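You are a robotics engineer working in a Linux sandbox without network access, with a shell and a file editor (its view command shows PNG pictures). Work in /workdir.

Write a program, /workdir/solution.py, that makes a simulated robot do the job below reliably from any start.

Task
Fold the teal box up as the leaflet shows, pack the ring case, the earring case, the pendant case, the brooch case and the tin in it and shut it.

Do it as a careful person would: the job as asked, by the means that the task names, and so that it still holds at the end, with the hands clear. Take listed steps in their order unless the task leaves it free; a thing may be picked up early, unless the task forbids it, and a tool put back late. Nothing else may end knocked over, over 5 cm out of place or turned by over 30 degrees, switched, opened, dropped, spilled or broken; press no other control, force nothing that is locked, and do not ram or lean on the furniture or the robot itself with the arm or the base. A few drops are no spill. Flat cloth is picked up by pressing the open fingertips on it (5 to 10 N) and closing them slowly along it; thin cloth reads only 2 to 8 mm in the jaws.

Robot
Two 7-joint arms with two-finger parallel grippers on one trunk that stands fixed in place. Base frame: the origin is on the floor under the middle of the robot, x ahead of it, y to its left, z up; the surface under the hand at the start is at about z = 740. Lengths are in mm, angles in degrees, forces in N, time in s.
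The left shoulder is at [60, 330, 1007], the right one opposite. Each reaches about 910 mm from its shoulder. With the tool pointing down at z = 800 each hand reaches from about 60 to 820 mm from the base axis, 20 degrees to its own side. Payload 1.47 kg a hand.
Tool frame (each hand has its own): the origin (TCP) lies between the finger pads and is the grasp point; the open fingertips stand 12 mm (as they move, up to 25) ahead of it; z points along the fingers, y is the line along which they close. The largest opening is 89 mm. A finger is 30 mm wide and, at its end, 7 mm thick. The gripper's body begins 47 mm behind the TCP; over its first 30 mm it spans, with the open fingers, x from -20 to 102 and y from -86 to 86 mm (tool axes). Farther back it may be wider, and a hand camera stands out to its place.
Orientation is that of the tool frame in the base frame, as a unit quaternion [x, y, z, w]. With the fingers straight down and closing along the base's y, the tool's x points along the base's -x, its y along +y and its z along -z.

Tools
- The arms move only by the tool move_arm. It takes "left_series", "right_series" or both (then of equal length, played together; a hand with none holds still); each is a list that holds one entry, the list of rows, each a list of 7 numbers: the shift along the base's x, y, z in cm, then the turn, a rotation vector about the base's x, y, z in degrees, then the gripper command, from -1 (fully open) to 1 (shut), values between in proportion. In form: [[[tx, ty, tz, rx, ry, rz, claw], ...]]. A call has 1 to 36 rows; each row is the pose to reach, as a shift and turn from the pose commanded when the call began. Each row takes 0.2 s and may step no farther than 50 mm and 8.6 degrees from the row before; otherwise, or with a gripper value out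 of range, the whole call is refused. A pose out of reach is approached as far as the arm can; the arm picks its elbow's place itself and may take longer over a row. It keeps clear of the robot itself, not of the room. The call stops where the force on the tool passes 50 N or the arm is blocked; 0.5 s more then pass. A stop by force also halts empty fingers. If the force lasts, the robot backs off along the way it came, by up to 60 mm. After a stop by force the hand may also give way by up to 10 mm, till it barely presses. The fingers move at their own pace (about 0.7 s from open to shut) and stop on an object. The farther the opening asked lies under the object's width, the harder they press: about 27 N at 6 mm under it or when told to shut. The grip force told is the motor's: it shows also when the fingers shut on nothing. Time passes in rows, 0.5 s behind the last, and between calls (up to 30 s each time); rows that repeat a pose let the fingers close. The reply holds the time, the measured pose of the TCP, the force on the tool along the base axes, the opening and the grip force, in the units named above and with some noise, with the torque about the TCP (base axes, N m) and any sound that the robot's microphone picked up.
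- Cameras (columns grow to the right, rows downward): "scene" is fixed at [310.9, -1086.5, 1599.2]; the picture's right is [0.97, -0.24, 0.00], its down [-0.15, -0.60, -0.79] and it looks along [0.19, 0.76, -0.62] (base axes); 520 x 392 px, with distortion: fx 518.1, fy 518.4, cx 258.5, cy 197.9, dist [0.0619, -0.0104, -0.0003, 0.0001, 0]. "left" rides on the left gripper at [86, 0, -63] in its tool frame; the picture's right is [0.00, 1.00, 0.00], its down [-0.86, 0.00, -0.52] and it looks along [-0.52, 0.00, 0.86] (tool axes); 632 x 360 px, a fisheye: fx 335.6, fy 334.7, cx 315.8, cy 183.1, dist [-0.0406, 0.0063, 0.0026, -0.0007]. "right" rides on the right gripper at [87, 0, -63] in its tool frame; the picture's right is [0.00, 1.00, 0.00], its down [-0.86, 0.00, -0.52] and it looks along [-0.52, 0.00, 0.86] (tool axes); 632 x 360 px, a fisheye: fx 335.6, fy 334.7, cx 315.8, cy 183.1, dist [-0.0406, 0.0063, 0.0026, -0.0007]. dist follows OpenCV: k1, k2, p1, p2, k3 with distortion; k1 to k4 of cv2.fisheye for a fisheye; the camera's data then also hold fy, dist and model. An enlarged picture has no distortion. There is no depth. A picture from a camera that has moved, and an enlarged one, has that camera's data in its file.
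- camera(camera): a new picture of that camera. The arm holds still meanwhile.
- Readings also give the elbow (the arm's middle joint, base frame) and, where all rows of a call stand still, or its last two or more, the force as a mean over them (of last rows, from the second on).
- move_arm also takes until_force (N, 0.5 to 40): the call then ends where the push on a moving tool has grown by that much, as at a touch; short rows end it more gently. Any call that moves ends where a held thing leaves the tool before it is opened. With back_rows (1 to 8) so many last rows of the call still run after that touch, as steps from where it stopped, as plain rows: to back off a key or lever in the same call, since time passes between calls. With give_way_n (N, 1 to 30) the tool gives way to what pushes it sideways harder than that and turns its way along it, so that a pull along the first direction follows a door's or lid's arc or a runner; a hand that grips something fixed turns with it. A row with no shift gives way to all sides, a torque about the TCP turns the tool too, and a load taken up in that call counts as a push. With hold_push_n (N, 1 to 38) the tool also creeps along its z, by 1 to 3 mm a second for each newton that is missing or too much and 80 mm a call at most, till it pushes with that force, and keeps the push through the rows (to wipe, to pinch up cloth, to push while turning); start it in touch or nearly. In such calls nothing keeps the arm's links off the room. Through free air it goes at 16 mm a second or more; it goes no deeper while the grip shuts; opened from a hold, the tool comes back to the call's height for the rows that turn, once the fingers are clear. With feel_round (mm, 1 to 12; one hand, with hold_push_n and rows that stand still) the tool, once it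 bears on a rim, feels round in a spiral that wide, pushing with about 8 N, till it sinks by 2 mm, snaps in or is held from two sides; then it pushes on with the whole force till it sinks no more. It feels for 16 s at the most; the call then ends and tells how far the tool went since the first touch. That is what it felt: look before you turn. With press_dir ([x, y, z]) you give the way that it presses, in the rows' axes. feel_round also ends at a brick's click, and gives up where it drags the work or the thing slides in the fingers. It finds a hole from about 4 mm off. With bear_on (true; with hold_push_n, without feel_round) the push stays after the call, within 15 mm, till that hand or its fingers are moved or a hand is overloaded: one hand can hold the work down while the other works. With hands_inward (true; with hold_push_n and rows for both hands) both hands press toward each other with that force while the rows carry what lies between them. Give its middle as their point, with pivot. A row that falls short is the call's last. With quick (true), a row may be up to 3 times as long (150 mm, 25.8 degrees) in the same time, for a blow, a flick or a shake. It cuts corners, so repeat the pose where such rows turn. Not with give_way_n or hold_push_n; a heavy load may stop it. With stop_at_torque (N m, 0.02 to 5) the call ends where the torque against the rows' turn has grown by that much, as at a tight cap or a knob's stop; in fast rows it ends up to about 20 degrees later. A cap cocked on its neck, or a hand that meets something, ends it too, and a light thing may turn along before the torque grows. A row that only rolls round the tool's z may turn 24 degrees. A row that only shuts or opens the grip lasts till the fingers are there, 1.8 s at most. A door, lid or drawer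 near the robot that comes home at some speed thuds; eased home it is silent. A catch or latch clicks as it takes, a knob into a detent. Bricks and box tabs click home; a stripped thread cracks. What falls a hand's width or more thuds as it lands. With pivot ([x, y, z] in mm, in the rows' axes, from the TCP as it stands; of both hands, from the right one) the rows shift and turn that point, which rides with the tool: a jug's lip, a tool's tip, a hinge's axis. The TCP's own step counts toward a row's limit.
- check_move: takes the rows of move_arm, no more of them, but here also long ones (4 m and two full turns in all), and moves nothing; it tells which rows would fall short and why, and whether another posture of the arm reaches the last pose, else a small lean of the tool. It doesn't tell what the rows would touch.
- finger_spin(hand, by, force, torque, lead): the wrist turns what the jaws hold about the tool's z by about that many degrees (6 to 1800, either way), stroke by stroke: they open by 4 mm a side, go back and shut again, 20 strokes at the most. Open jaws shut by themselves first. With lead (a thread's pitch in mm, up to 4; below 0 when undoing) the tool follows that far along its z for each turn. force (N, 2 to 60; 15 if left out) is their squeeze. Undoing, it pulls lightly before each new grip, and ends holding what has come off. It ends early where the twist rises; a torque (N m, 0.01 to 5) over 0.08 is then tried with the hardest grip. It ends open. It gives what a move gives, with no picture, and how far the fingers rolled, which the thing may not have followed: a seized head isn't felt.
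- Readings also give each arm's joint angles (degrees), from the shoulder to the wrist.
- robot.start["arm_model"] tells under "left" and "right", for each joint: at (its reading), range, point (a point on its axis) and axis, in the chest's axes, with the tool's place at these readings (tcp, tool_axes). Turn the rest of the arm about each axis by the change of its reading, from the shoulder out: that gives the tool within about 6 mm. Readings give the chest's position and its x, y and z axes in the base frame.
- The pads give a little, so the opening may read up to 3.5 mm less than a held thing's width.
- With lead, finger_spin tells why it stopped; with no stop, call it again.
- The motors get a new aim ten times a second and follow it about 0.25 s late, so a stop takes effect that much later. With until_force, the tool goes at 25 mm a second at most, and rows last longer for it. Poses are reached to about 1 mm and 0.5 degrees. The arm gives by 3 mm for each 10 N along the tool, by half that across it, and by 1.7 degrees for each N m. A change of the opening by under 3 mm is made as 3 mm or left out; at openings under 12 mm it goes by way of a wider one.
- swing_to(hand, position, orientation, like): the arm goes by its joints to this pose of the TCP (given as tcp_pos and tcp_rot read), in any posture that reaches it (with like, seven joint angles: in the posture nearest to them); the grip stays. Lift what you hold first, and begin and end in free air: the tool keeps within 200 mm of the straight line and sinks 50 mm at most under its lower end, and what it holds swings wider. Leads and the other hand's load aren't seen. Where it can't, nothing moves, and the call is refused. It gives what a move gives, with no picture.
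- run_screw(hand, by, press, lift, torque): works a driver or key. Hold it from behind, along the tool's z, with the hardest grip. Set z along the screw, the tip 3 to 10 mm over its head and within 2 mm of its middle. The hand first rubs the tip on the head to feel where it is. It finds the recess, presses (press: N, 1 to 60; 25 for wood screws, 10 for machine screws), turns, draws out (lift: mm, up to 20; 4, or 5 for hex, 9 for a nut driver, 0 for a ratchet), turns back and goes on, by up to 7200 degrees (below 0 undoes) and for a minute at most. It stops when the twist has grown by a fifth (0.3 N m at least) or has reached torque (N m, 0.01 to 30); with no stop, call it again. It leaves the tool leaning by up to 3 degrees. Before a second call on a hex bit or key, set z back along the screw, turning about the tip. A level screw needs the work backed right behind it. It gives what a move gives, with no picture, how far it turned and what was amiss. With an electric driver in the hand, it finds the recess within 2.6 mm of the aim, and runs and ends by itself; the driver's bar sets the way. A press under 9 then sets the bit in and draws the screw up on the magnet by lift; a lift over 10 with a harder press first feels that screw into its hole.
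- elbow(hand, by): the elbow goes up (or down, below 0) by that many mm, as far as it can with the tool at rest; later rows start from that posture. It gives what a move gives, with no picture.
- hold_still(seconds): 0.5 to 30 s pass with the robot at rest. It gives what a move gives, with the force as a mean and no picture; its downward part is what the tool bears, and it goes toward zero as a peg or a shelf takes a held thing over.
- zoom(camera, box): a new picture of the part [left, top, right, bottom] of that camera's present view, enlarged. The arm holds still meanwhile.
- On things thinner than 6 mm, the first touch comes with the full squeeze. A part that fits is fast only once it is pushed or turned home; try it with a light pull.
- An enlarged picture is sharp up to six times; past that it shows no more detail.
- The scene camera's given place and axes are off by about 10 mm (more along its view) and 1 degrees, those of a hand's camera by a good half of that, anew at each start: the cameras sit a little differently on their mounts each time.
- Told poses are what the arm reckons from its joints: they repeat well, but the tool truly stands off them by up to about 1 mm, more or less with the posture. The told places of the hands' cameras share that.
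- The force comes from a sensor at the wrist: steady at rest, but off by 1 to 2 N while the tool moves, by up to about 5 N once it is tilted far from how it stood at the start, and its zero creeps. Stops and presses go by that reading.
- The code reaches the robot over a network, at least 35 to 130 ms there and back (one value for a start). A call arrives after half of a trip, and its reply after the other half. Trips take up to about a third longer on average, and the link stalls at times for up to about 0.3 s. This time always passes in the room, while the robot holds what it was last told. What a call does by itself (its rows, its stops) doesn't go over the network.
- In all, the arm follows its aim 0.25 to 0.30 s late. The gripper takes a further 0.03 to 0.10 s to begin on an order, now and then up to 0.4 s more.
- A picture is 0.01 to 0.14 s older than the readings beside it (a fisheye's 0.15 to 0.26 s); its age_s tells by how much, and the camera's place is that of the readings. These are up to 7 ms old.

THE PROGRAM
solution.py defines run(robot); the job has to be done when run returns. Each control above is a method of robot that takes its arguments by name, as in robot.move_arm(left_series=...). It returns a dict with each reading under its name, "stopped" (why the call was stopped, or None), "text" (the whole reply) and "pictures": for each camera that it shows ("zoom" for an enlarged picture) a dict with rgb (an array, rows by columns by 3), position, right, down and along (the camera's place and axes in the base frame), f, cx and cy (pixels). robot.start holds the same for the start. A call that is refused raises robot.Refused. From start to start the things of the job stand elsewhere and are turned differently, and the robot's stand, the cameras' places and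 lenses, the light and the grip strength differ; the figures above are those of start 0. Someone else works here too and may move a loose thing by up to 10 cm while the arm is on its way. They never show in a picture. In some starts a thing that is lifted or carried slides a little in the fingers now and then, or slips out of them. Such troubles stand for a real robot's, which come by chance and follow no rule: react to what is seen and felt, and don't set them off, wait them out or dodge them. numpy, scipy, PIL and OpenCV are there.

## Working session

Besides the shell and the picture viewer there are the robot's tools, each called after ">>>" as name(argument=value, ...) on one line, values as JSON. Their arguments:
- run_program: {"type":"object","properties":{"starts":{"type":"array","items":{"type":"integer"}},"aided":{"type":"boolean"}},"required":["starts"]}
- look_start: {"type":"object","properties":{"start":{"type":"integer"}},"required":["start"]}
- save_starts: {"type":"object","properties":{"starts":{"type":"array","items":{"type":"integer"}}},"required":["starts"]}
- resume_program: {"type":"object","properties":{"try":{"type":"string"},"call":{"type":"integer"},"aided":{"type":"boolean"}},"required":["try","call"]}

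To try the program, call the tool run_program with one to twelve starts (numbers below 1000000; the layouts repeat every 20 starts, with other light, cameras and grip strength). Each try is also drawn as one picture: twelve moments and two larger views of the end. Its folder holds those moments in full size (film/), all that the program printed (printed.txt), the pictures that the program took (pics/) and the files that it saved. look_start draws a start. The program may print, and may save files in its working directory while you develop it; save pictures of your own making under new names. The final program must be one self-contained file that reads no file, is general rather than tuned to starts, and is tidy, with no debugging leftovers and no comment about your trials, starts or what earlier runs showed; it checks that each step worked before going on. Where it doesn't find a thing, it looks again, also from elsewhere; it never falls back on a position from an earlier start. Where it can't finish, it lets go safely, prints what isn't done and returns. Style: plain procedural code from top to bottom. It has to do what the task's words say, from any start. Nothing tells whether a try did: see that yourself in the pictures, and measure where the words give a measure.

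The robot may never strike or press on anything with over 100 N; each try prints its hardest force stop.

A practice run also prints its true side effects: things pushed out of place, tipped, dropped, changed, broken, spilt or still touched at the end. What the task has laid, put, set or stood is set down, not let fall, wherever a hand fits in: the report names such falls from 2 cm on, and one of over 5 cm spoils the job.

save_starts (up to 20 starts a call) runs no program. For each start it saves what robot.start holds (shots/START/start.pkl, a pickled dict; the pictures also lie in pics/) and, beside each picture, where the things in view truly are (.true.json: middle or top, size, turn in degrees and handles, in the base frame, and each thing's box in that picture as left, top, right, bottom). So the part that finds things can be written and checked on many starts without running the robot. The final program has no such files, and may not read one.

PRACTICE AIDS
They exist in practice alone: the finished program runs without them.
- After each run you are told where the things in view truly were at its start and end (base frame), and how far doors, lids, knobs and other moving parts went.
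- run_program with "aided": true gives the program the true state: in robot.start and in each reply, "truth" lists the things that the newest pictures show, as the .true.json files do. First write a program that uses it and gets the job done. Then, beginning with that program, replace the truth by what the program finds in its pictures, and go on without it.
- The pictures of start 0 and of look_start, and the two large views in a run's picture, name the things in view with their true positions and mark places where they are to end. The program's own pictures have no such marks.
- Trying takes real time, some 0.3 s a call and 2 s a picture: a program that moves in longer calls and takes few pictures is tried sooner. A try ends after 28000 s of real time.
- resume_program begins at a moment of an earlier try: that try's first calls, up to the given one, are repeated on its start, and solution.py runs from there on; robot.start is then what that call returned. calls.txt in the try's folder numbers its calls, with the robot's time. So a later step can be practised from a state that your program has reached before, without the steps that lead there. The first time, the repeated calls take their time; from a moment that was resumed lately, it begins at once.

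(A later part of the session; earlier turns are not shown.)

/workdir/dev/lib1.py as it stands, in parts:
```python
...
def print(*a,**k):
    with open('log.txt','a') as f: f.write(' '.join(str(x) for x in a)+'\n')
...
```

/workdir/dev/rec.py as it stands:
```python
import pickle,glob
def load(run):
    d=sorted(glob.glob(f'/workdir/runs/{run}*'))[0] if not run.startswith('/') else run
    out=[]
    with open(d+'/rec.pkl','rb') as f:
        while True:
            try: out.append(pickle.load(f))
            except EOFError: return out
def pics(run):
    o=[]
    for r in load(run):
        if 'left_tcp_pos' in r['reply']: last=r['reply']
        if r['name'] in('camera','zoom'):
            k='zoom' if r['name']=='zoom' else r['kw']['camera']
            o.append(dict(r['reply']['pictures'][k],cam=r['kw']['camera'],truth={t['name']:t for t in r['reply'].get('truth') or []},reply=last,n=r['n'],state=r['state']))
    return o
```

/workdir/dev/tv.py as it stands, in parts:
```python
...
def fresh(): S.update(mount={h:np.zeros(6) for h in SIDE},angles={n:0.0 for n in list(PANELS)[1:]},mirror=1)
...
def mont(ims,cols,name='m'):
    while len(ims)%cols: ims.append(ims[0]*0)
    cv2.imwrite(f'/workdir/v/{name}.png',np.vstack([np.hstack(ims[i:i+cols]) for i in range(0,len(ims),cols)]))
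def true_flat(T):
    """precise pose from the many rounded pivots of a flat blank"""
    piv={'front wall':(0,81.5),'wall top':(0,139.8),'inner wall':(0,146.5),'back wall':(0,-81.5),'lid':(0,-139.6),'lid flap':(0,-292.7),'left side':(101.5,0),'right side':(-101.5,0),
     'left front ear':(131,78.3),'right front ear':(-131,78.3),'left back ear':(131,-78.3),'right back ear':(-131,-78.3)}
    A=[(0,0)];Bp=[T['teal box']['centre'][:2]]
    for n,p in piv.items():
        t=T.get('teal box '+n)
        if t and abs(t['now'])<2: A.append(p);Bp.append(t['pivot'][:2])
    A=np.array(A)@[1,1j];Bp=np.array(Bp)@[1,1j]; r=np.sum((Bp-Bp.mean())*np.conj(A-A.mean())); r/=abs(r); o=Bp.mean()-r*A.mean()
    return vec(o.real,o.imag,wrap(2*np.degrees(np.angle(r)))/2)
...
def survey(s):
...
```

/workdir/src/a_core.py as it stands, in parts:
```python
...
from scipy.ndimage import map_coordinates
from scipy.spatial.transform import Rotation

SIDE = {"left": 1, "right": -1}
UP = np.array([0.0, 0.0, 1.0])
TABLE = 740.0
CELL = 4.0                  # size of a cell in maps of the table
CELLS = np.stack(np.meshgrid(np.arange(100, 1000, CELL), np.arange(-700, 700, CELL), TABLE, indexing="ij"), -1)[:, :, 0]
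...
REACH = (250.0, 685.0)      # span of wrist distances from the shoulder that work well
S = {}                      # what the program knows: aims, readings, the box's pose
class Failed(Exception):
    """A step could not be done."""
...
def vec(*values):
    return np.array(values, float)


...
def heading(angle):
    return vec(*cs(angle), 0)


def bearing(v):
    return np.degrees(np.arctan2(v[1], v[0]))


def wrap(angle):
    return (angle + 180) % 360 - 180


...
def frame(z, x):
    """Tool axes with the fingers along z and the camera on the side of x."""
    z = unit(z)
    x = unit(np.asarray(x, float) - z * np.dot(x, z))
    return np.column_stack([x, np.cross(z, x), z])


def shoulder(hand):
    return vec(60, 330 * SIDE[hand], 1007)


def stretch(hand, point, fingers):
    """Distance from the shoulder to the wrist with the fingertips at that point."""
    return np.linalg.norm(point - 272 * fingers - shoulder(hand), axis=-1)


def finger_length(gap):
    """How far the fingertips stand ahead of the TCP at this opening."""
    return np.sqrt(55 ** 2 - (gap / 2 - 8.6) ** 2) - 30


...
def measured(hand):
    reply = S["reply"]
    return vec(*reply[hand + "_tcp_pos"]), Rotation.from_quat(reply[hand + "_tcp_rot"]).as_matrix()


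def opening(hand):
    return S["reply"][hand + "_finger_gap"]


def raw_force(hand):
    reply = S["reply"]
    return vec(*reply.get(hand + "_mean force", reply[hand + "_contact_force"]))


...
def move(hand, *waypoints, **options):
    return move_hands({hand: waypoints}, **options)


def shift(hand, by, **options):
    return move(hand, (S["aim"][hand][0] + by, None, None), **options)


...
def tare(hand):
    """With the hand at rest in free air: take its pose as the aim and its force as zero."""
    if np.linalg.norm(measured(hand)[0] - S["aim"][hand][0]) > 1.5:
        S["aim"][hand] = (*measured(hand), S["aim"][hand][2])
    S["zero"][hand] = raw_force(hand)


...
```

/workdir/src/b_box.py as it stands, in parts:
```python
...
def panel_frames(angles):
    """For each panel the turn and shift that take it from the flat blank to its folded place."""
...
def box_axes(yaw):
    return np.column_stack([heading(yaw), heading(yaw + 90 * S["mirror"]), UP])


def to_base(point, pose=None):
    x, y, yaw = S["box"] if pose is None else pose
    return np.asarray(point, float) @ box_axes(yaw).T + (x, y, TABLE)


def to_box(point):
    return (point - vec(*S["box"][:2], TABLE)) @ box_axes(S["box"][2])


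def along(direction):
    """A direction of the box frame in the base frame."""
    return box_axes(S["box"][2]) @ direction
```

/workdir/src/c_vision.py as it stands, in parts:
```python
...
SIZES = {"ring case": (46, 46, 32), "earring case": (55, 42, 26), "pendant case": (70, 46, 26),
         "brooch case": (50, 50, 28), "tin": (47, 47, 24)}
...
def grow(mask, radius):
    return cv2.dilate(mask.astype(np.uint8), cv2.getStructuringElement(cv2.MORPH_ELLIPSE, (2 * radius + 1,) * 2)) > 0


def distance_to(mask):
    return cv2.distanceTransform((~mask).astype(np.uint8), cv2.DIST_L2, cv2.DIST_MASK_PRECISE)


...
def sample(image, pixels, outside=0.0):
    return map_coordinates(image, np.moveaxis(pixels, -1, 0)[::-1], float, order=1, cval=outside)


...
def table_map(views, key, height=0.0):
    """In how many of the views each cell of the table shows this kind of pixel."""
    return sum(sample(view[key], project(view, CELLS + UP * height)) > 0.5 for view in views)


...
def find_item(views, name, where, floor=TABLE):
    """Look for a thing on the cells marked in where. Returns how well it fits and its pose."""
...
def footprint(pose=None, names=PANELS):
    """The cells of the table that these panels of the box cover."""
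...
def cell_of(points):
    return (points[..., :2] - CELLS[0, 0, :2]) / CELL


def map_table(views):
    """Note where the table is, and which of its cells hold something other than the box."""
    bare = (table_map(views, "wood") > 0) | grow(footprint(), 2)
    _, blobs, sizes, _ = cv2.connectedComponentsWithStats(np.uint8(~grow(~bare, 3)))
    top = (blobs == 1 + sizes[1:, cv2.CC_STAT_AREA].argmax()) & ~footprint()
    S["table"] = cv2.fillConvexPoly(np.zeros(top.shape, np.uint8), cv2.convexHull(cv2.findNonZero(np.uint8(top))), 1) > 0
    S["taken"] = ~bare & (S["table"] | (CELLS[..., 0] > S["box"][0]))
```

```bash
cd /workdir && python3 - <<'E'
import numpy as np
def cs(a): return np.cos(np.radians(a)),np.sin(np.radians(a))
PROF=np.array([[0,0],[-7,0],[-14,10],[-14,40.]])
def pad(phi,th,r):
    wt=np.interp(th,[0,60,110,180],[0,13,20,90])
    T=np.array([81.5,1.5])+58.3*np.array(cs(phi))+6.7*np.array(cs(phi+wt))
    a=phi+th; e=np.array(cs(a)); n=np.array([e[1],-e[0]])
    if a<90: return T+57*e+1.5*n+[14,-13]
    k=np.argmin(PROF@n); return T+r*e+n*(1.5-PROF[k]@n)-e*(np.array([-4,0])@e)
for phi in np.arange(8,86,7): print(phi,pad(phi,60,47).round(0))
for (phi,th,r,b) in [(90,62,47,0),(90,75,46,98),(90,90,45,98),(90,105,44,98),(90,118,43,96),(90,130,42,88),(90,142,41,85),(90,154,40,84),(90,166,40,83),(90,180,40,82),(90,180,40,80)]:
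    print(th,pad(phi,th,r).round(0),b)
E
dev/L 016 140 | tail -50; dev/L 031 140 | tail -60
```

```text
8 [182.  51.]
15 [174.  61.]
22 [164.  70.]
29 [154.  78.]
36 [142.  89.]
43 [130.  95.]
50 [117.  99.]
57 [103. 101.]
64 [ 90. 102.]
71 [ 77. 101.]
78 [65. 99.]
85 [53. 96.]
62 [44. 91.] 0
75 [40. 80.] 98
90 [39. 68.] 98
105 [40. 57.] 98
118 [43. 49.] 96
130 [46. 41.] 88
142 [51. 34.] 85
154 [57. 29.] 84
166 [64. 24.] 83
180 [73. 20.] 82
180 [73. 20.] 80
[seat] t=117.4 r tcp=[-169.9  -35.1   24.4] F=[-6.2 -0.5  3.2] gap=0.0 
  lift a=61.3 r=57.2 N=6.3 T=3.3
  over 142 4.9 [-5.  -0.9  2.5] 137.4
  over 146 6.7 [-5.7 -1.4  4.5] 140.3
  over 150 8.2 [-7.  -2.1  5.8] 142.6
  over 154 11.1 [-8.2 -2.9  8.7] 145.7
  over 158 12.7 [-8.7 -3.4 10.5] 148.3
  over 162 12.9 [-8.1 -3.5 11.3] 153.7
  over 166 9.0 [-5.4 -1.4  8.2] 158.3
  over 170 13.3 [-8.  -3.1 12.5] 160.2
   A side rest lfe=-18 ls=87 rbe=-39 rfe=-39 rs=94 [ 2. -1.] -180.0 0
  box [539.0, 16.0, 741.0] -180.0 0
  ear (108, 62) [ 0.  -0.1 -0. ] -39.1 None
  ear (95, 60) [-0.   0.  -0.1] -39.1 None
  ear (62, 15) [-0.1 -0.   0. ] -39.1 93.5
  ear (72, -26) [ 0.1 -0.  -0. ] -39.1 93.5
  rest -39.1 93.5
  ear (108, 62) [ 0.2 -2.4  1.3] 4.8 87.2
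  ear (95, 60) [-0.2 -2.7  1.1] 17.3 87.8
  ear (62, 15) [ 0.4 -0.8 -0.2] 88.8 87.0
  ear (72, -26) [-0.4 -0.3 -0. ] 149.5 82.2
  rest 78.1 81.4
[lean] t=195.9 r tcp=[  0.4 -44.7  29.6] F=[-1.  -8.3 30.5] gap=0.0 
  box [539.0, 18.0, 741.0] -179.0 0
  ear (108, 62) [0.4 3.4 1.5] 5.6 84.9
  ear (95, 60) [-0.1  3.   1.2] 18.9 85.6
  ear (62, 15) [ 0.1  0.9 -0.1] 92.1 86.3
  ear (72, -26) [-0.4  0.   0.1] 149.6 82.9
  rest 78.3 81.8
  ear (108, 62) [-0.1  5.  -1. ] 0.9 92.8
  ear (95, 60) [0.7 3.3 0.2] 20.5 86.4
  ear (62, 15) [-0.2  1.  -0.3] 92.8 87.0
  ear (72, -26) [0.7 0.2 0.2] 150.6 84.9
  rest 79.2 84.0
[seat] t=250.1 l tcp=[  0.6 208.3  24.8] F=[-0.2 15.5  2.8] gap=0.0 
  lift a=43.4 r=58.1 N=16.1 T=3.4
[seat] t=264.4 l tcp=[  0.6 211.1  24.8] F=[0.  7.2 2.2] gap=0.0 
  lift a=59.2 r=63.2 N=18.7 T=5.8
[front up] t=270.0 l tcp=[  0.2  52.2 120.5] F=[0.4 0.4 1.8] gap=0.0 
   A  fw=86 iw=46 lbe=78 lfe=89 ls=80 rbe=-39 rfe=89 rs=83 wt=12 [0. 2.] -179.0 0
[90 62] t=271.9 l tcp=[ -0.2  44.3 114.8] F=[-0.1  2.7  1. ] gap=0.0 
   A  fw=91 iw=47 lbe=78 lfe=94 ls=80 rfe=96 rs=83 wt=13 [0. 2.] -179.0 0
[90 75] t=273.8 l tcp=[ -0.2  60.2 104.6] F=[-0.7 -1.1  2.3] gap=44.6 
   A  fw=89 iw=63 lbe=78 lfe=89 ls=80 rbe=-39 rfe=89 rs=83 wt=13 [0. 2.] -179.0 0
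[90 90] t=275.7 l tcp=[ 0.2 60.1 91.9] F=[ 0.  -0.9  1.9] gap=44.6 
   A  fw=87 iw=79 lbe=78 lfe=89 ls=80 rbe=-39 rfe=89 rs=83 wt=13 [0. 2.] -179.0 0
[90 105] t=278.3 l tcp=[ 1.5 61.2 89.5] F=[-5.   4.1 14. ] gap=43.9 stopped in row 5 (left hand): the held thing left the tool; the comman
   A  fw=91 iw=78 lbe=78 lfe=97 ls=80 rbe=-39 rfe=100 rs=83 wt=12 [0. 2.] -179.0 0
[90 120] t=280.7 l tcp=[ 2.  65.  86.7] F=[-9.4  6.9 28.9] gap=42.5 
   A  fw=93 iw=81 lbe=78 lfe=104 ls=80 rbe=-39 rfe=113 rs=83 wt=14 [0. 2.] -179.0 0
   RESYNC left [ -7.8  10.3 -23.5] [-0.2, -0.6, 0.1]
[lean] t=451.8 l tcp=[ 1.2 42.  31. ] F=[-2.   0.7 25.1] gap=0.0 
  box [520.0, 29.0, 741.0] -177.0 0
  ear 80 [ 79.6 -45.5   9.8] [-0.8 -0.1 -0.4]
     b=-0 l=nan f=nan wl=0 wr=nan ears=168,78 wt=94 [0. 0. 1.] -177.0 0
  ear 83 [ 82.4 -44.9  10.8] [-2.   0.6  1. ]
     b=-0 l=nan f=nan wl=0 wr=nan ears=172,78 wt=94 [0. 0. 1.] -177.0 0
  ear 86 [ 83.3 -44.5  10.8] [-7.3 -0.4  3.3]
     b=0 l=nan f=nan wl=0 wr=nan ears=172,78 wt=94 [ 1. -0.  1.] -177.0 0
    rest b=0 l=nan f=nan wl=nan wr=nan ears=99,78 wt=94 [ 1. -0.  1.] -177.0 0
  ear 80 [-79.9 -44.9  10.4] [ 0.9 -0.3  0.1]
     b=0 l=-0 f=nan wl=nan wr=0 ears=99,169 wt=94 [ 1. -0.  1.] -177.0 0
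  ear 83 [-81.8 -45.2  10.8] [3.6 0.7 0.8]
     b=-0 l=nan f=nan wl=nan wr=0 ears=99,172 wt=94 [ 1. -0.  1.] -177.0 0
  ear 86 [-82.6 -45.4  11.5] [6.1 0.1 1.1]
     b=0 l=nan f=nan wl=nan wr=0 ears=99,172 wt=94 [ 1. -0.  1.] -177.0 0
    rest b=-0 l=nan f=nan wl=nan wr=nan ears=99,99 wt=94 [ 1. -0.  1.] -177.0 0
[lean] t=508.4 l tcp=[   2.3 -197.    26.4] F=[-0.8  7.  28.5] gap=0.0 
  box [523.0, 25.0, 742.0] -177.0 0
     b=-0 l=0 f=0 wl=0 wr=0 ears=99,99 wt=93 [0. 0. 2.] -177.0 0
[seat] t=522.3 r tcp=[  30.1 -345.4   24.3] F=[  1.  -12.9   1.5] gap=0.0 
  lift a=40.1 r=49.5 N=13.3 T=3.8
    lip b=-0 l=0 f=16 wl=0 wr=0 ears=99,99 wt=nan [0. 0. 2.] -177.0 0
[under] t=533.0 r tcp=[  29.8 -323.6   34.9] F=[-0.1 -2.4 -0.2] gap=30.2 
     b=-0 l=0 f=30 wl=0 wr=0 ears=99,99 wt=nan [0. 0. 2.] -177.0 0
[pinched] t=535.7 r tcp=[  29.9 -327.3   34.1] F=[-3.7  5.9  7. ] gap=3.6 
[null] t=537.0 r tcp=[  29.5 -327.1   34.8] F=[2.7 3.5 1.8] gap=3.2 
[null] t=538.2 r tcp=[  29.4 -326.9   35. ] F=[-0.9  1.7  2.4] gap=2.9 
     b=-0 l=0 f=44 wl=0 wr=0 ears=99,99 wt=nan [0. 0. 2.] -177.0 0
edge -340.4032684582109
  ANG a {'lid flap': 43.7, 'right back ear': 99.3, 'left back ear': 99.2, 'left side': 89.7} [523.0, 25.0, 742.0] -177.0 tilt 0
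[lean] t=553.8 l tcp=[-40.4   4.3  26.9] F=[-0.3  0.4 24.9] gap=0.0 
  b=0 dr=0.0 T=-0.2 Q=-3.5 gap 2.9
     b=0 l=-0 f=44 wl=0 wr=0 ears=99,99 wt=93 [ 1. -3.  1.] -177.0 0
  b=6 dr=2.0 T=2.0 Q=-0.6 gap 2.9
     b=3 l=4 f=40 wl=0 wr=nan ears=99,99 wt=93 [ 1. -3.  1.] -177.0 0
  b=14 dr=3.5 T=3.5 Q=-0.2 gap 2.9
     b=9 l=7 f=35 wl=0 wr=nan ears=99,99 wt=93 [ 1. -3.  1.] -177.0 0
  b=24 dr=4.3 T=5.3 Q=0.5 gap 2.9
     b=17 l=10 f=30 wl=nan wr=nan ears=99,99 wt=93 [ 1. -3.  1.] -177.0 0
  b=36 dr=4.1 T=5.9 Q=0.7 gap 3.2
     b=29 l=10 f=24 wl=nan wr=nan ears=99,99 wt=93 [ 1. -3.  1.] -177.0 0
  b=50 dr=3.7 T=6.9 Q=1.0 gap 3.2
     b=45 l=8 f=17 wl=nan wr=nan ears=nan,99 wt=93 [ 1. -4.  1.] -177.0 0
  b=64 dr=2.7 T=7.7 Q=1.2 gap 3.2
     b=60 l=7 f=11 wl=nan wr=nan ears=nan,99 wt=93 [ 1. -4.  1.] -177.0 0
  b=76 dr=1.4 T=8.1 Q=1.3 gap 2.9
     b=72 l=6 f=5 wl=nan wr=nan ears=nan,99 wt=93 [ 1. -4.  2.] -177.0 0
  b=84 dr=-0.2 T=8.4 Q=1.2 gap 2.9
     b=81 l=5 f=1 wl=nan wr=nan ears=nan,99 wt=93 [ 1. -3.  2.] -177.0 0
  b=90 dr=-1.9 T=5.9 Q=1.0 gap 2.9
     b=87 l=5 f=-5 wl=nan wr=nan ears=nan,99 wt=93 [ 1. -3.  2.] -177.0 0
  b=96 dr=-2.3 T=4.8 Q=1.2 gap 2.9
     b=91 l=8 f=-11 wl=nan wr=nan ears=nan,99 wt=93 [ 1. -3.  2.] -177.0 0
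[laid back] t=579.1 r tcp=[  29.8 -330.4   36.9] F=[-2.2 -1.2  1.2] gap=3.2 
     b=0 l=0 f=44 wl=0 wr=nan ears=99,99 wt=93 [ 1. -3.  1.] -177.0 0
    F up b=0 l=0 f=44 wl=0 wr=nan ears=99,99 wt=93 [-0. -2.  2.] -177.0 0
[lean] t=596.5 l tcp=[ -53.4 -208.5   26.3] F=[-7.7  1.5 29.6] gap=0.0 
    F on lid b=0 l=0 f=45 wl=0 wr=0 ears=99,99 wt=nan [ 1. -3.  2.] -177.0 0
    released b=0 l=0 f=23 wl=0 wr=0 ears=99,99 wt=nan [ 1. -3.  2.] -177.0 0
```

```bash
cd /workdir && python3 - <<'E'
s=open('src/c_vision.py').read()
i=s.index('def map_table(views):')
s=s[:i]+'''def map_table(views):
    """Note where the table begins, and which of its cells hold something other than the box."""
    wood, box = table_map(views, "wood") > 0, grow(footprint(), 2)
    _, blobs, sizes, _ = cv2.connectedComponentsWithStats(np.uint8(~grow(~wood & ~box, 3)))
    top = blobs == 1 + sizes[1:, cv2.CC_STAT_AREA].argmax()
    columns = np.flatnonzero(top.any(axis=0) & (abs(CELLS[0, :, 1]) < 450))
    slope, offset = siegelslopes(top.argmax(axis=0)[columns] - 3, columns)
    rows, columns = np.indices(top.shape)
    S["table"] = rows > slope * columns + offset
    S["taken"] = ~wood & ~box & (rows > slope * columns + offset + 2)


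def item_cells(name, margin=0):
    """The cells of the table under a thing that has been found."""
    x, y, yaw = S["items"][name]
    offset = ((CELLS[..., 0] - x) + 1j * (CELLS[..., 1] - y)) / complex(*cs(yaw))
    return (abs(offset.real) < SIZES[name][0] / 2 + margin) & (abs(offset.imag) < SIZES[name][1] / 2 + margin)


def find_items(views, names):
    """Find these things on the table, the black one last, since shadows on the others look like it."""
    where = S["table"].copy()
    for name in sorted(names, key=lambda name: name == "brooch case"):
        score, pose = find_item(views, name, where)
        if score > 1.2:
            S["items"][name] = pose
            where &= ~item_cells(name, 25)
            S["taken"] |= item_cells(name)
'''
open('src/c_vision.py','w').write(s)
s=open('src/a_core.py').read()
s=s.replace("from scipy.spatial.transform import Rotation\n","from scipy.spatial.transform import Rotation\nfrom scipy.stats import siegelslopes\n")
open('src/a_core.py','w').write(s)
E
cat > /tmp/t8.py <<'E'
exec(open('/workdir/dev/tv.py').read())
ims=[]
for s in range(20):
    V,T=survey(s); map_table(V); o=[]; t0=time.time(); S['items']={}; find_items(V,SIZES)
    im=np.zeros((*CELLS.shape[:2],3),np.uint8); im[S['table']]=(90,160,200); im[footprint()]=(150,150,0); im[S['taken']]=(40,40,140)
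    for n in SIZES:
        p=S['items'].get(n); t=T[n]
        per=90 if SIZES[n][0]==SIZES[n][1] else 180
        o.append(f"{np.linalg.norm(p[:2]-t['centre'][:2]):.1f}/{(p[2]-t['yaw']+per/2)%per-per/2:.0f}" if p is not None else '--')
        cv2.circle(im,tuple(cell_of(vec(*t['centre']))[::-1].round().astype(int).tolist()),2,(255,255,255),-1)
    pickle.dump({k:S[k] for k in('box','mount','mirror','table','taken','items')},open(f'/tmp/map{s}.pkl','wb'))
    print('   ',s,*o,round(time.time()-t0,1)); im=np.ascontiguousarray(im[::-1,::-1]); cv2.putText(im,str(s),(2,220),0,.6,(255,255,255)); ims.append(im)
mont(ims,4)
E
python3 /tmp/t8.py
```

```text
    0 0.0/-2 1.6/2 1.2/-1 1.1/-0 0.8/-17 0.7
    1 1.4/-1 1.9/0 2.3/1 1.5/-0 2.4/-23 0.6
    2 1.9/-3 1.4/-0 3.2/0 3.6/0 3.1/45 0.8
    3 1.8/-0 1.5/0 1.2/0 1.2/2 1.4/-40 0.8
    4 2.6/-1 1.9/-0 3.1/-1 3.6/0 2.4/20 0.8
    5 0.7/0 0.2/0 2.5/-1 2.0/0 1.6/17 0.7
    6 0.4/-1 1.3/-3 1.7/0 2.2/-2 1.8/43 1.0
    7 1.9/-0 1.6/-1 3.0/0 2.2/-0 2.4/44 0.9
    8 1.0/-1 2.3/0 0.4/-1 1.5/-1 1.7/-4 0.8
    9 2.6/1 2.2/0 2.6/-0 1.5/-1 1.9/-28 0.8
    10 0.4/-0 1.0/-1 1.9/-1 0.7/-1 0.6/-5 0.8
    11 4.7/0 3.9/-1 4.8/-1 4.0/0 2.3/-21 0.7
    12 1.2/-1 2.7/-0 0.4/-1 0.7/-2 0.6/-38 0.8
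    13 3.2/-0 3.7/1 2.4/0 1.7/0 1.4/27 0.8
    14 2.4/1 1.5/1 3.6/2 1.6/0 1.7/-41 0.7
    15 0.7/0 1.0/1 1.7/1 1.0/1 2.0/27 0.8
    16 0.6/0 0.7/1 0.6/3 1.5/0 1.1/41 0.9
    17 1.8/1 0.6/3 2.8/1 1.2/0 1.2/-38 0.9
    18 1.5/0 3.3/0 2.9/-1 2.8/-1 2.3/2 0.8
    19 0.9/-12 0.8/2 1.3/-1 1.3/1 1.5/36 0.8
```

View /workdir/v/m.png

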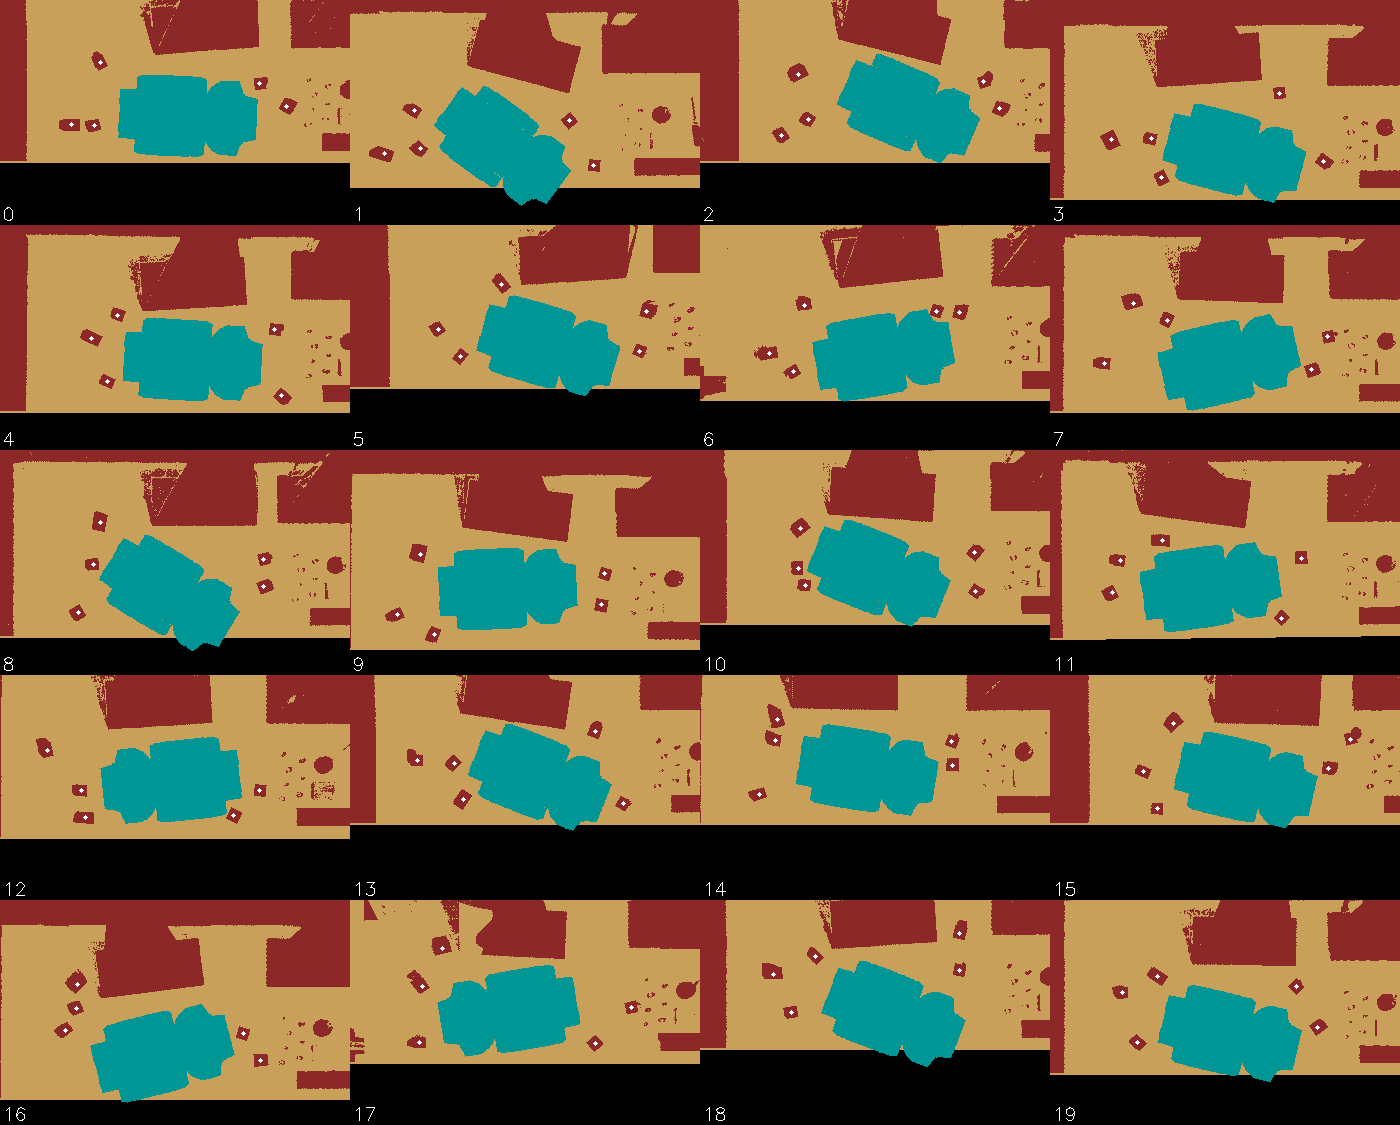

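```bash
cd /workdir && cat > src/d_hands.py <<'E'


# ---------------------------------------------------------------- hands at the box
# An attitude is the way that the fingers point and the side that the camera is on, both in the box frame.

U, V = vec(1, 0, 0), vec(0, 1, 0)
GIVE = vec(0.6, 0.6, 0.35)      # how far the arm gives for each newton
HOVER = 115                     # height of the fingertips that clears the walls


def leaning(u, v, camera):
    return vec(u, v, -1), camera


def at(point, attitude, gap=0):
    """The waypoint that puts the fingertips at this point of the box frame."""
    axes = frame(along(attitude[0]), along(attitude[1]))
    return to_base(point) - finger_length(gap) * axes[:, 2], axes, gap


def tip(hand):
    position, axes = measured(hand)
    return to_box(position + finger_length(opening(hand)) * axes[:, 2])


def force(hand):
    return (raw_force(hand) - S["zero"][hand]) @ box_axes(S["box"][2])


def nudge(hand, by, **options):
    return shift(hand, along(by), **options)


def wrist_roll(hand, position, axes):
    """Bearing of the wrist from the shoulder, and of the camera from that line."""
    out = bearing((position - 200 * axes[:, 2] - shoulder(hand)).T)
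    return out, wrap(bearing(axes[:, 0]) - out)


def travel(hand, waypoint):
    """Go up, across and down to a place in free air, with the wrist rolling inside its range."""
    (p0, R0, _), (p1, R1, gap) = S["aim"][hand], waypoint
    top = max(p0[2], p1[2], TABLE + HOVER + 25)
    spin = sum(wrist_roll(hand, p1, R1)) - sum(wrist_roll(hand, p0, R0))
    halfway = frame(R0[:, 2] + R1[:, 2], heading(bearing(R0[:, 0]) + spin / 2))
    move(hand, (vec(*p0[:2], top), R0, None), (vec(*(p0 + p1)[:2] / 2, top), halfway, gap),
         (vec(*p1[:2], top), R1, gap), waypoint, step=35)
    tare(hand)


def lower(hand, waypoint, limit=7):
    """Go down where nothing should be in the way."""
    if not move(hand, waypoint, step=5, until_force=limit):
        raise Failed("the fingers met something on their way down")
    tare(hand)


def bear(hand, wanted, tries=4):
    """Push until the card pushes back with this force."""
    for _ in range(tries):
        missing = wanted - force(hand)
        if abs(missing).max() < 3:
            return
        nudge(hand, -missing * GAIN - 2 * UP * (force(hand)[2] < 1))


def let_go(hand):
    """Take the load off, and lift the fingertips clear of the walls."""
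    position, axes = measured(hand)
    move(hand, (position + 2 * UP, axes, None), (None, None, None), (None, None, None),
         (position + max(HOVER - tip(hand)[2], 10) * UP, axes, None))
    tare(hand)


def hold(hand, spot, attitude, preload=(0, 0), load=33, gap=0):
    """Press the card to the table at this spot, braced the way that the other hand will push."""
    for _ in range(3):
        travel(hand, at((*spot, HOVER), attitude, gap))
        locate()
        low = CARD + abs(S["aim"][hand][1][2, :2]) @ (15, 7)
        move(hand, at((*spot, HOVER), attitude, gap), at((*spot, 80), attitude, gap))
        if move(hand, at((*spot, low + 2), attitude, gap), step=5, until_force=7):
            tare(hand)
            for share, tries in ((0.15, 2), (0.45, 1), (0.75, 1), (1, 3)):
                bear(hand, share * vec(*preload, load), tries)
            locate()
            if np.linalg.norm(tip(hand)[:2] - spot) < 14 and force(hand)[2] > 0.7 * load:
                return
        let_go(hand)
    raise Failed("the box could not be held down")


def strain(hand, position, axes):
    """By how much a pose lies outside what the arm does well."""
    distance = stretch(hand, position + 25 * axes[:, 2], axes[:, 2])
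    return (np.maximum(REACH[0] - distance, 0) + np.maximum(distance - REACH[1], 0)
            + 3 * np.maximum(abs(wrist_roll(hand, position, axes)[1]) - 160, 0))


def best_place(work):
    """The nearest pose that the box can slide to and where the work (hand, point, attitude, room) can be done."""
    room, inside = CELL * distance_to(S["taken"]), CELL * (distance_to(~S["table"]) - distance_to(S["table"]))
    outline = np.vstack([RIMS[name][::3] @ R.T + shift_ for name, (R, shift_) in panel_frames(S["angles"]).items()])
    span = np.arange(-180, 181, 10.0)
    shifts = vec(*[(x, y, 0) for x in span for y in span])

    def short_of(image, points, wanted):
        return np.maximum(wanted - sample(image, cell_of(points)[..., ::-1]), 0)

    best = (np.inf,)
    for spin in range(-45, 46, 3):
        pose = S["box"] + (0, 0, spin)
        cost = np.linalg.norm(shifts, axis=1) / 20 + abs(spin) / 8
        cost += 5 * (cost > 0) + 2 * short_of(inside, to_base((0, 0, 0), pose) + shifts, 120)
        for part in (0.25, 0.5, 0.75, 1):
            passing = to_base(outline, S["box"] + (0, 0, part * spin)) + part * shifts[:, None]
            cost += short_of(room, passing, 10).max(axis=1)
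        for role, point, attitude, radius in work:
            points = to_base(point, pose) + shifts
            axes = frame(*[box_axes(pose[2]) @ direction for direction in attitude])
            cost += strain(S[role], points - 25 * axes[:, 2], axes) + short_of(room, points, radius)
        best = min(best, (cost.min(), *(pose + shifts[cost.argmin()])))
    return vec(*best[1:]), best[0]
E
cat > /tmp/t9.py <<'E'
exec(open('/workdir/dev/tv.py').read())
FRONT_WORK=[("front",(171,35,0),leaning(.07,0,V),22),("back",(-171,-35,0),leaning(-.07,0,-V),22),
 *[(role,(su*160,sv*125,14),leaning(0,-.3*sv,sv*V),22) for su in(1,-1) for role,sv in(("front",1),("back",-1))],
 ("front",(0,215,0),leaning(0,.07,U),22),("back",(-60,77,65),leaning(.4,0,-V),0),("back",(85,-45,10),leaning(.1,.2,-V),0)]
LID_WORK=[("back",(30,-355,0),leaning(0,-.07,U),25),("back",(30,-400,0),leaning(0,1,U),62),
 ("back",(159,-232,0),leaning(.07,0,-V),22),("back",(-159,-232,0),leaning(-.07,0,-V),22),
 ("front",(55,-215,0),leaning(0,-.3,U),0),("front",(-55,-215,0),leaning(.3,0,V),0),("back",(58,25,20),leaning(0,0,U),0),("front",(38,-38,20),leaning(0,0,V),0),("front",(0,88,32),leaning(0,-1.2,U),0)]
ims=[]
for s in range(20):
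    fresh(); S.update(pickle.load(open(f'/tmp/map{s}.pkl','rb'))); S['front'],S['back']=list(SIDE)[::S['mirror']]
    im=np.zeros((*CELLS.shape[:2],3),np.uint8); im[S['table']]=(90,160,200); im[footprint()]=(200,200,150)
    b0=S['box'].copy(); t0=time.time(); S['box'],c1=best_place(FRONT_WORK); b1=S['box'].copy(); im[footprint()]=(150,150,0)
    S['angles'].update({n:90 for n in S['angles'] if n not in('back wall','lid','flap') and 'wing' not in n})
    S['box'],c2=best_place(LID_WORK); im[footprint()]=(60,90,0);im[S['taken']]=(40,40,140)
    print(s,b0.round(),(b1-b0).round(),round(c1),(S['box']-b1).round(),round(c2),round(time.time()-t0,1))
    im=np.ascontiguousarray(im[::-1,::-1]); cv2.putText(im,str(s),(2,220),0,.6,(255,255,255)); ims.append(im)
mont(ims,4)
E
python3 /tmp/t9.py
```

```text
0 [535.  15.  -3.] [-10.   0.   0.] 6 [ 0.  0. -6.] 6 4.3
1 [452. 142. -36.] [40. 50. 30.] 23 [-120.   30.    3.] 14 4.2
2 [587. -75. -23.] [-90.  70.   9.] 12 [0. 0. 0.] 0 4.2
3 [399.  26. -15.] [40.  0.  6.] 8 [20. 30.  0.] 7 4.4
4 [460.  -4.  -3.] [0. 0. 0.] 0 [0. 0. 0.] 0 4.4
5 [531. -30. -16.] [-40.  10.   3.] 7 [ 0.  0. -3.] 5 4.3
6 [469.  31.  10.] [10. 20.  0.] 7 [ 0.  0. -3.] 5 4.4
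7 [437.  48.  13.] [ 30. -30.   0.] 7 [-10.  40.   0.] 7 4.4
8 [458.  77. -31.] [ 0.  0. 24.] 8 [-10.   0.  -9.] 7 4.5
9 [441. 136.   3.] [20.  0. -6.] 7 [-20.  30.   0.] 7 4.5
10 [528.  46. -22.] [-20. -30.   6.] 8 [-10.   0.  -9.] 7 4.3
11 [443. 123.   8.] [ -60. -100.   39.] 16 [  0. 120. -39.] 16 4.3
12 [579. -55.   6.] [-70.  40.   9.] 20 [ 20. -30. -24.] 10 4.3
13 [611.   2. -22.] [-80. -20.  33.] 13 [-10.  50.  -3.] 8 4.3
14 [625.  96.  -9.] [-70.   0.   3.] 9 [-20. -20.   0.] 6 4.4
15 [590. -18. -13.] [-70.  40.   6.] 10 [0. 0. 0.] 0 4.3
16 [371. 114.  14.] [ 60. -10. -18.] 42 [ 0. 40. -9.] 8 4.2
17 [562.  -4.   9.] [-40. -30.   0.] 8 [ 0.  0. -3.] 5 4.3
18 [564. -14. -21.] [-40.  60.   6.] 9 [0. 0. 0.] 0 4.4
19 [476.  44. -13.] [0. 0. 3.] 5 [ 0.  0. -6.] 6 4.3
```

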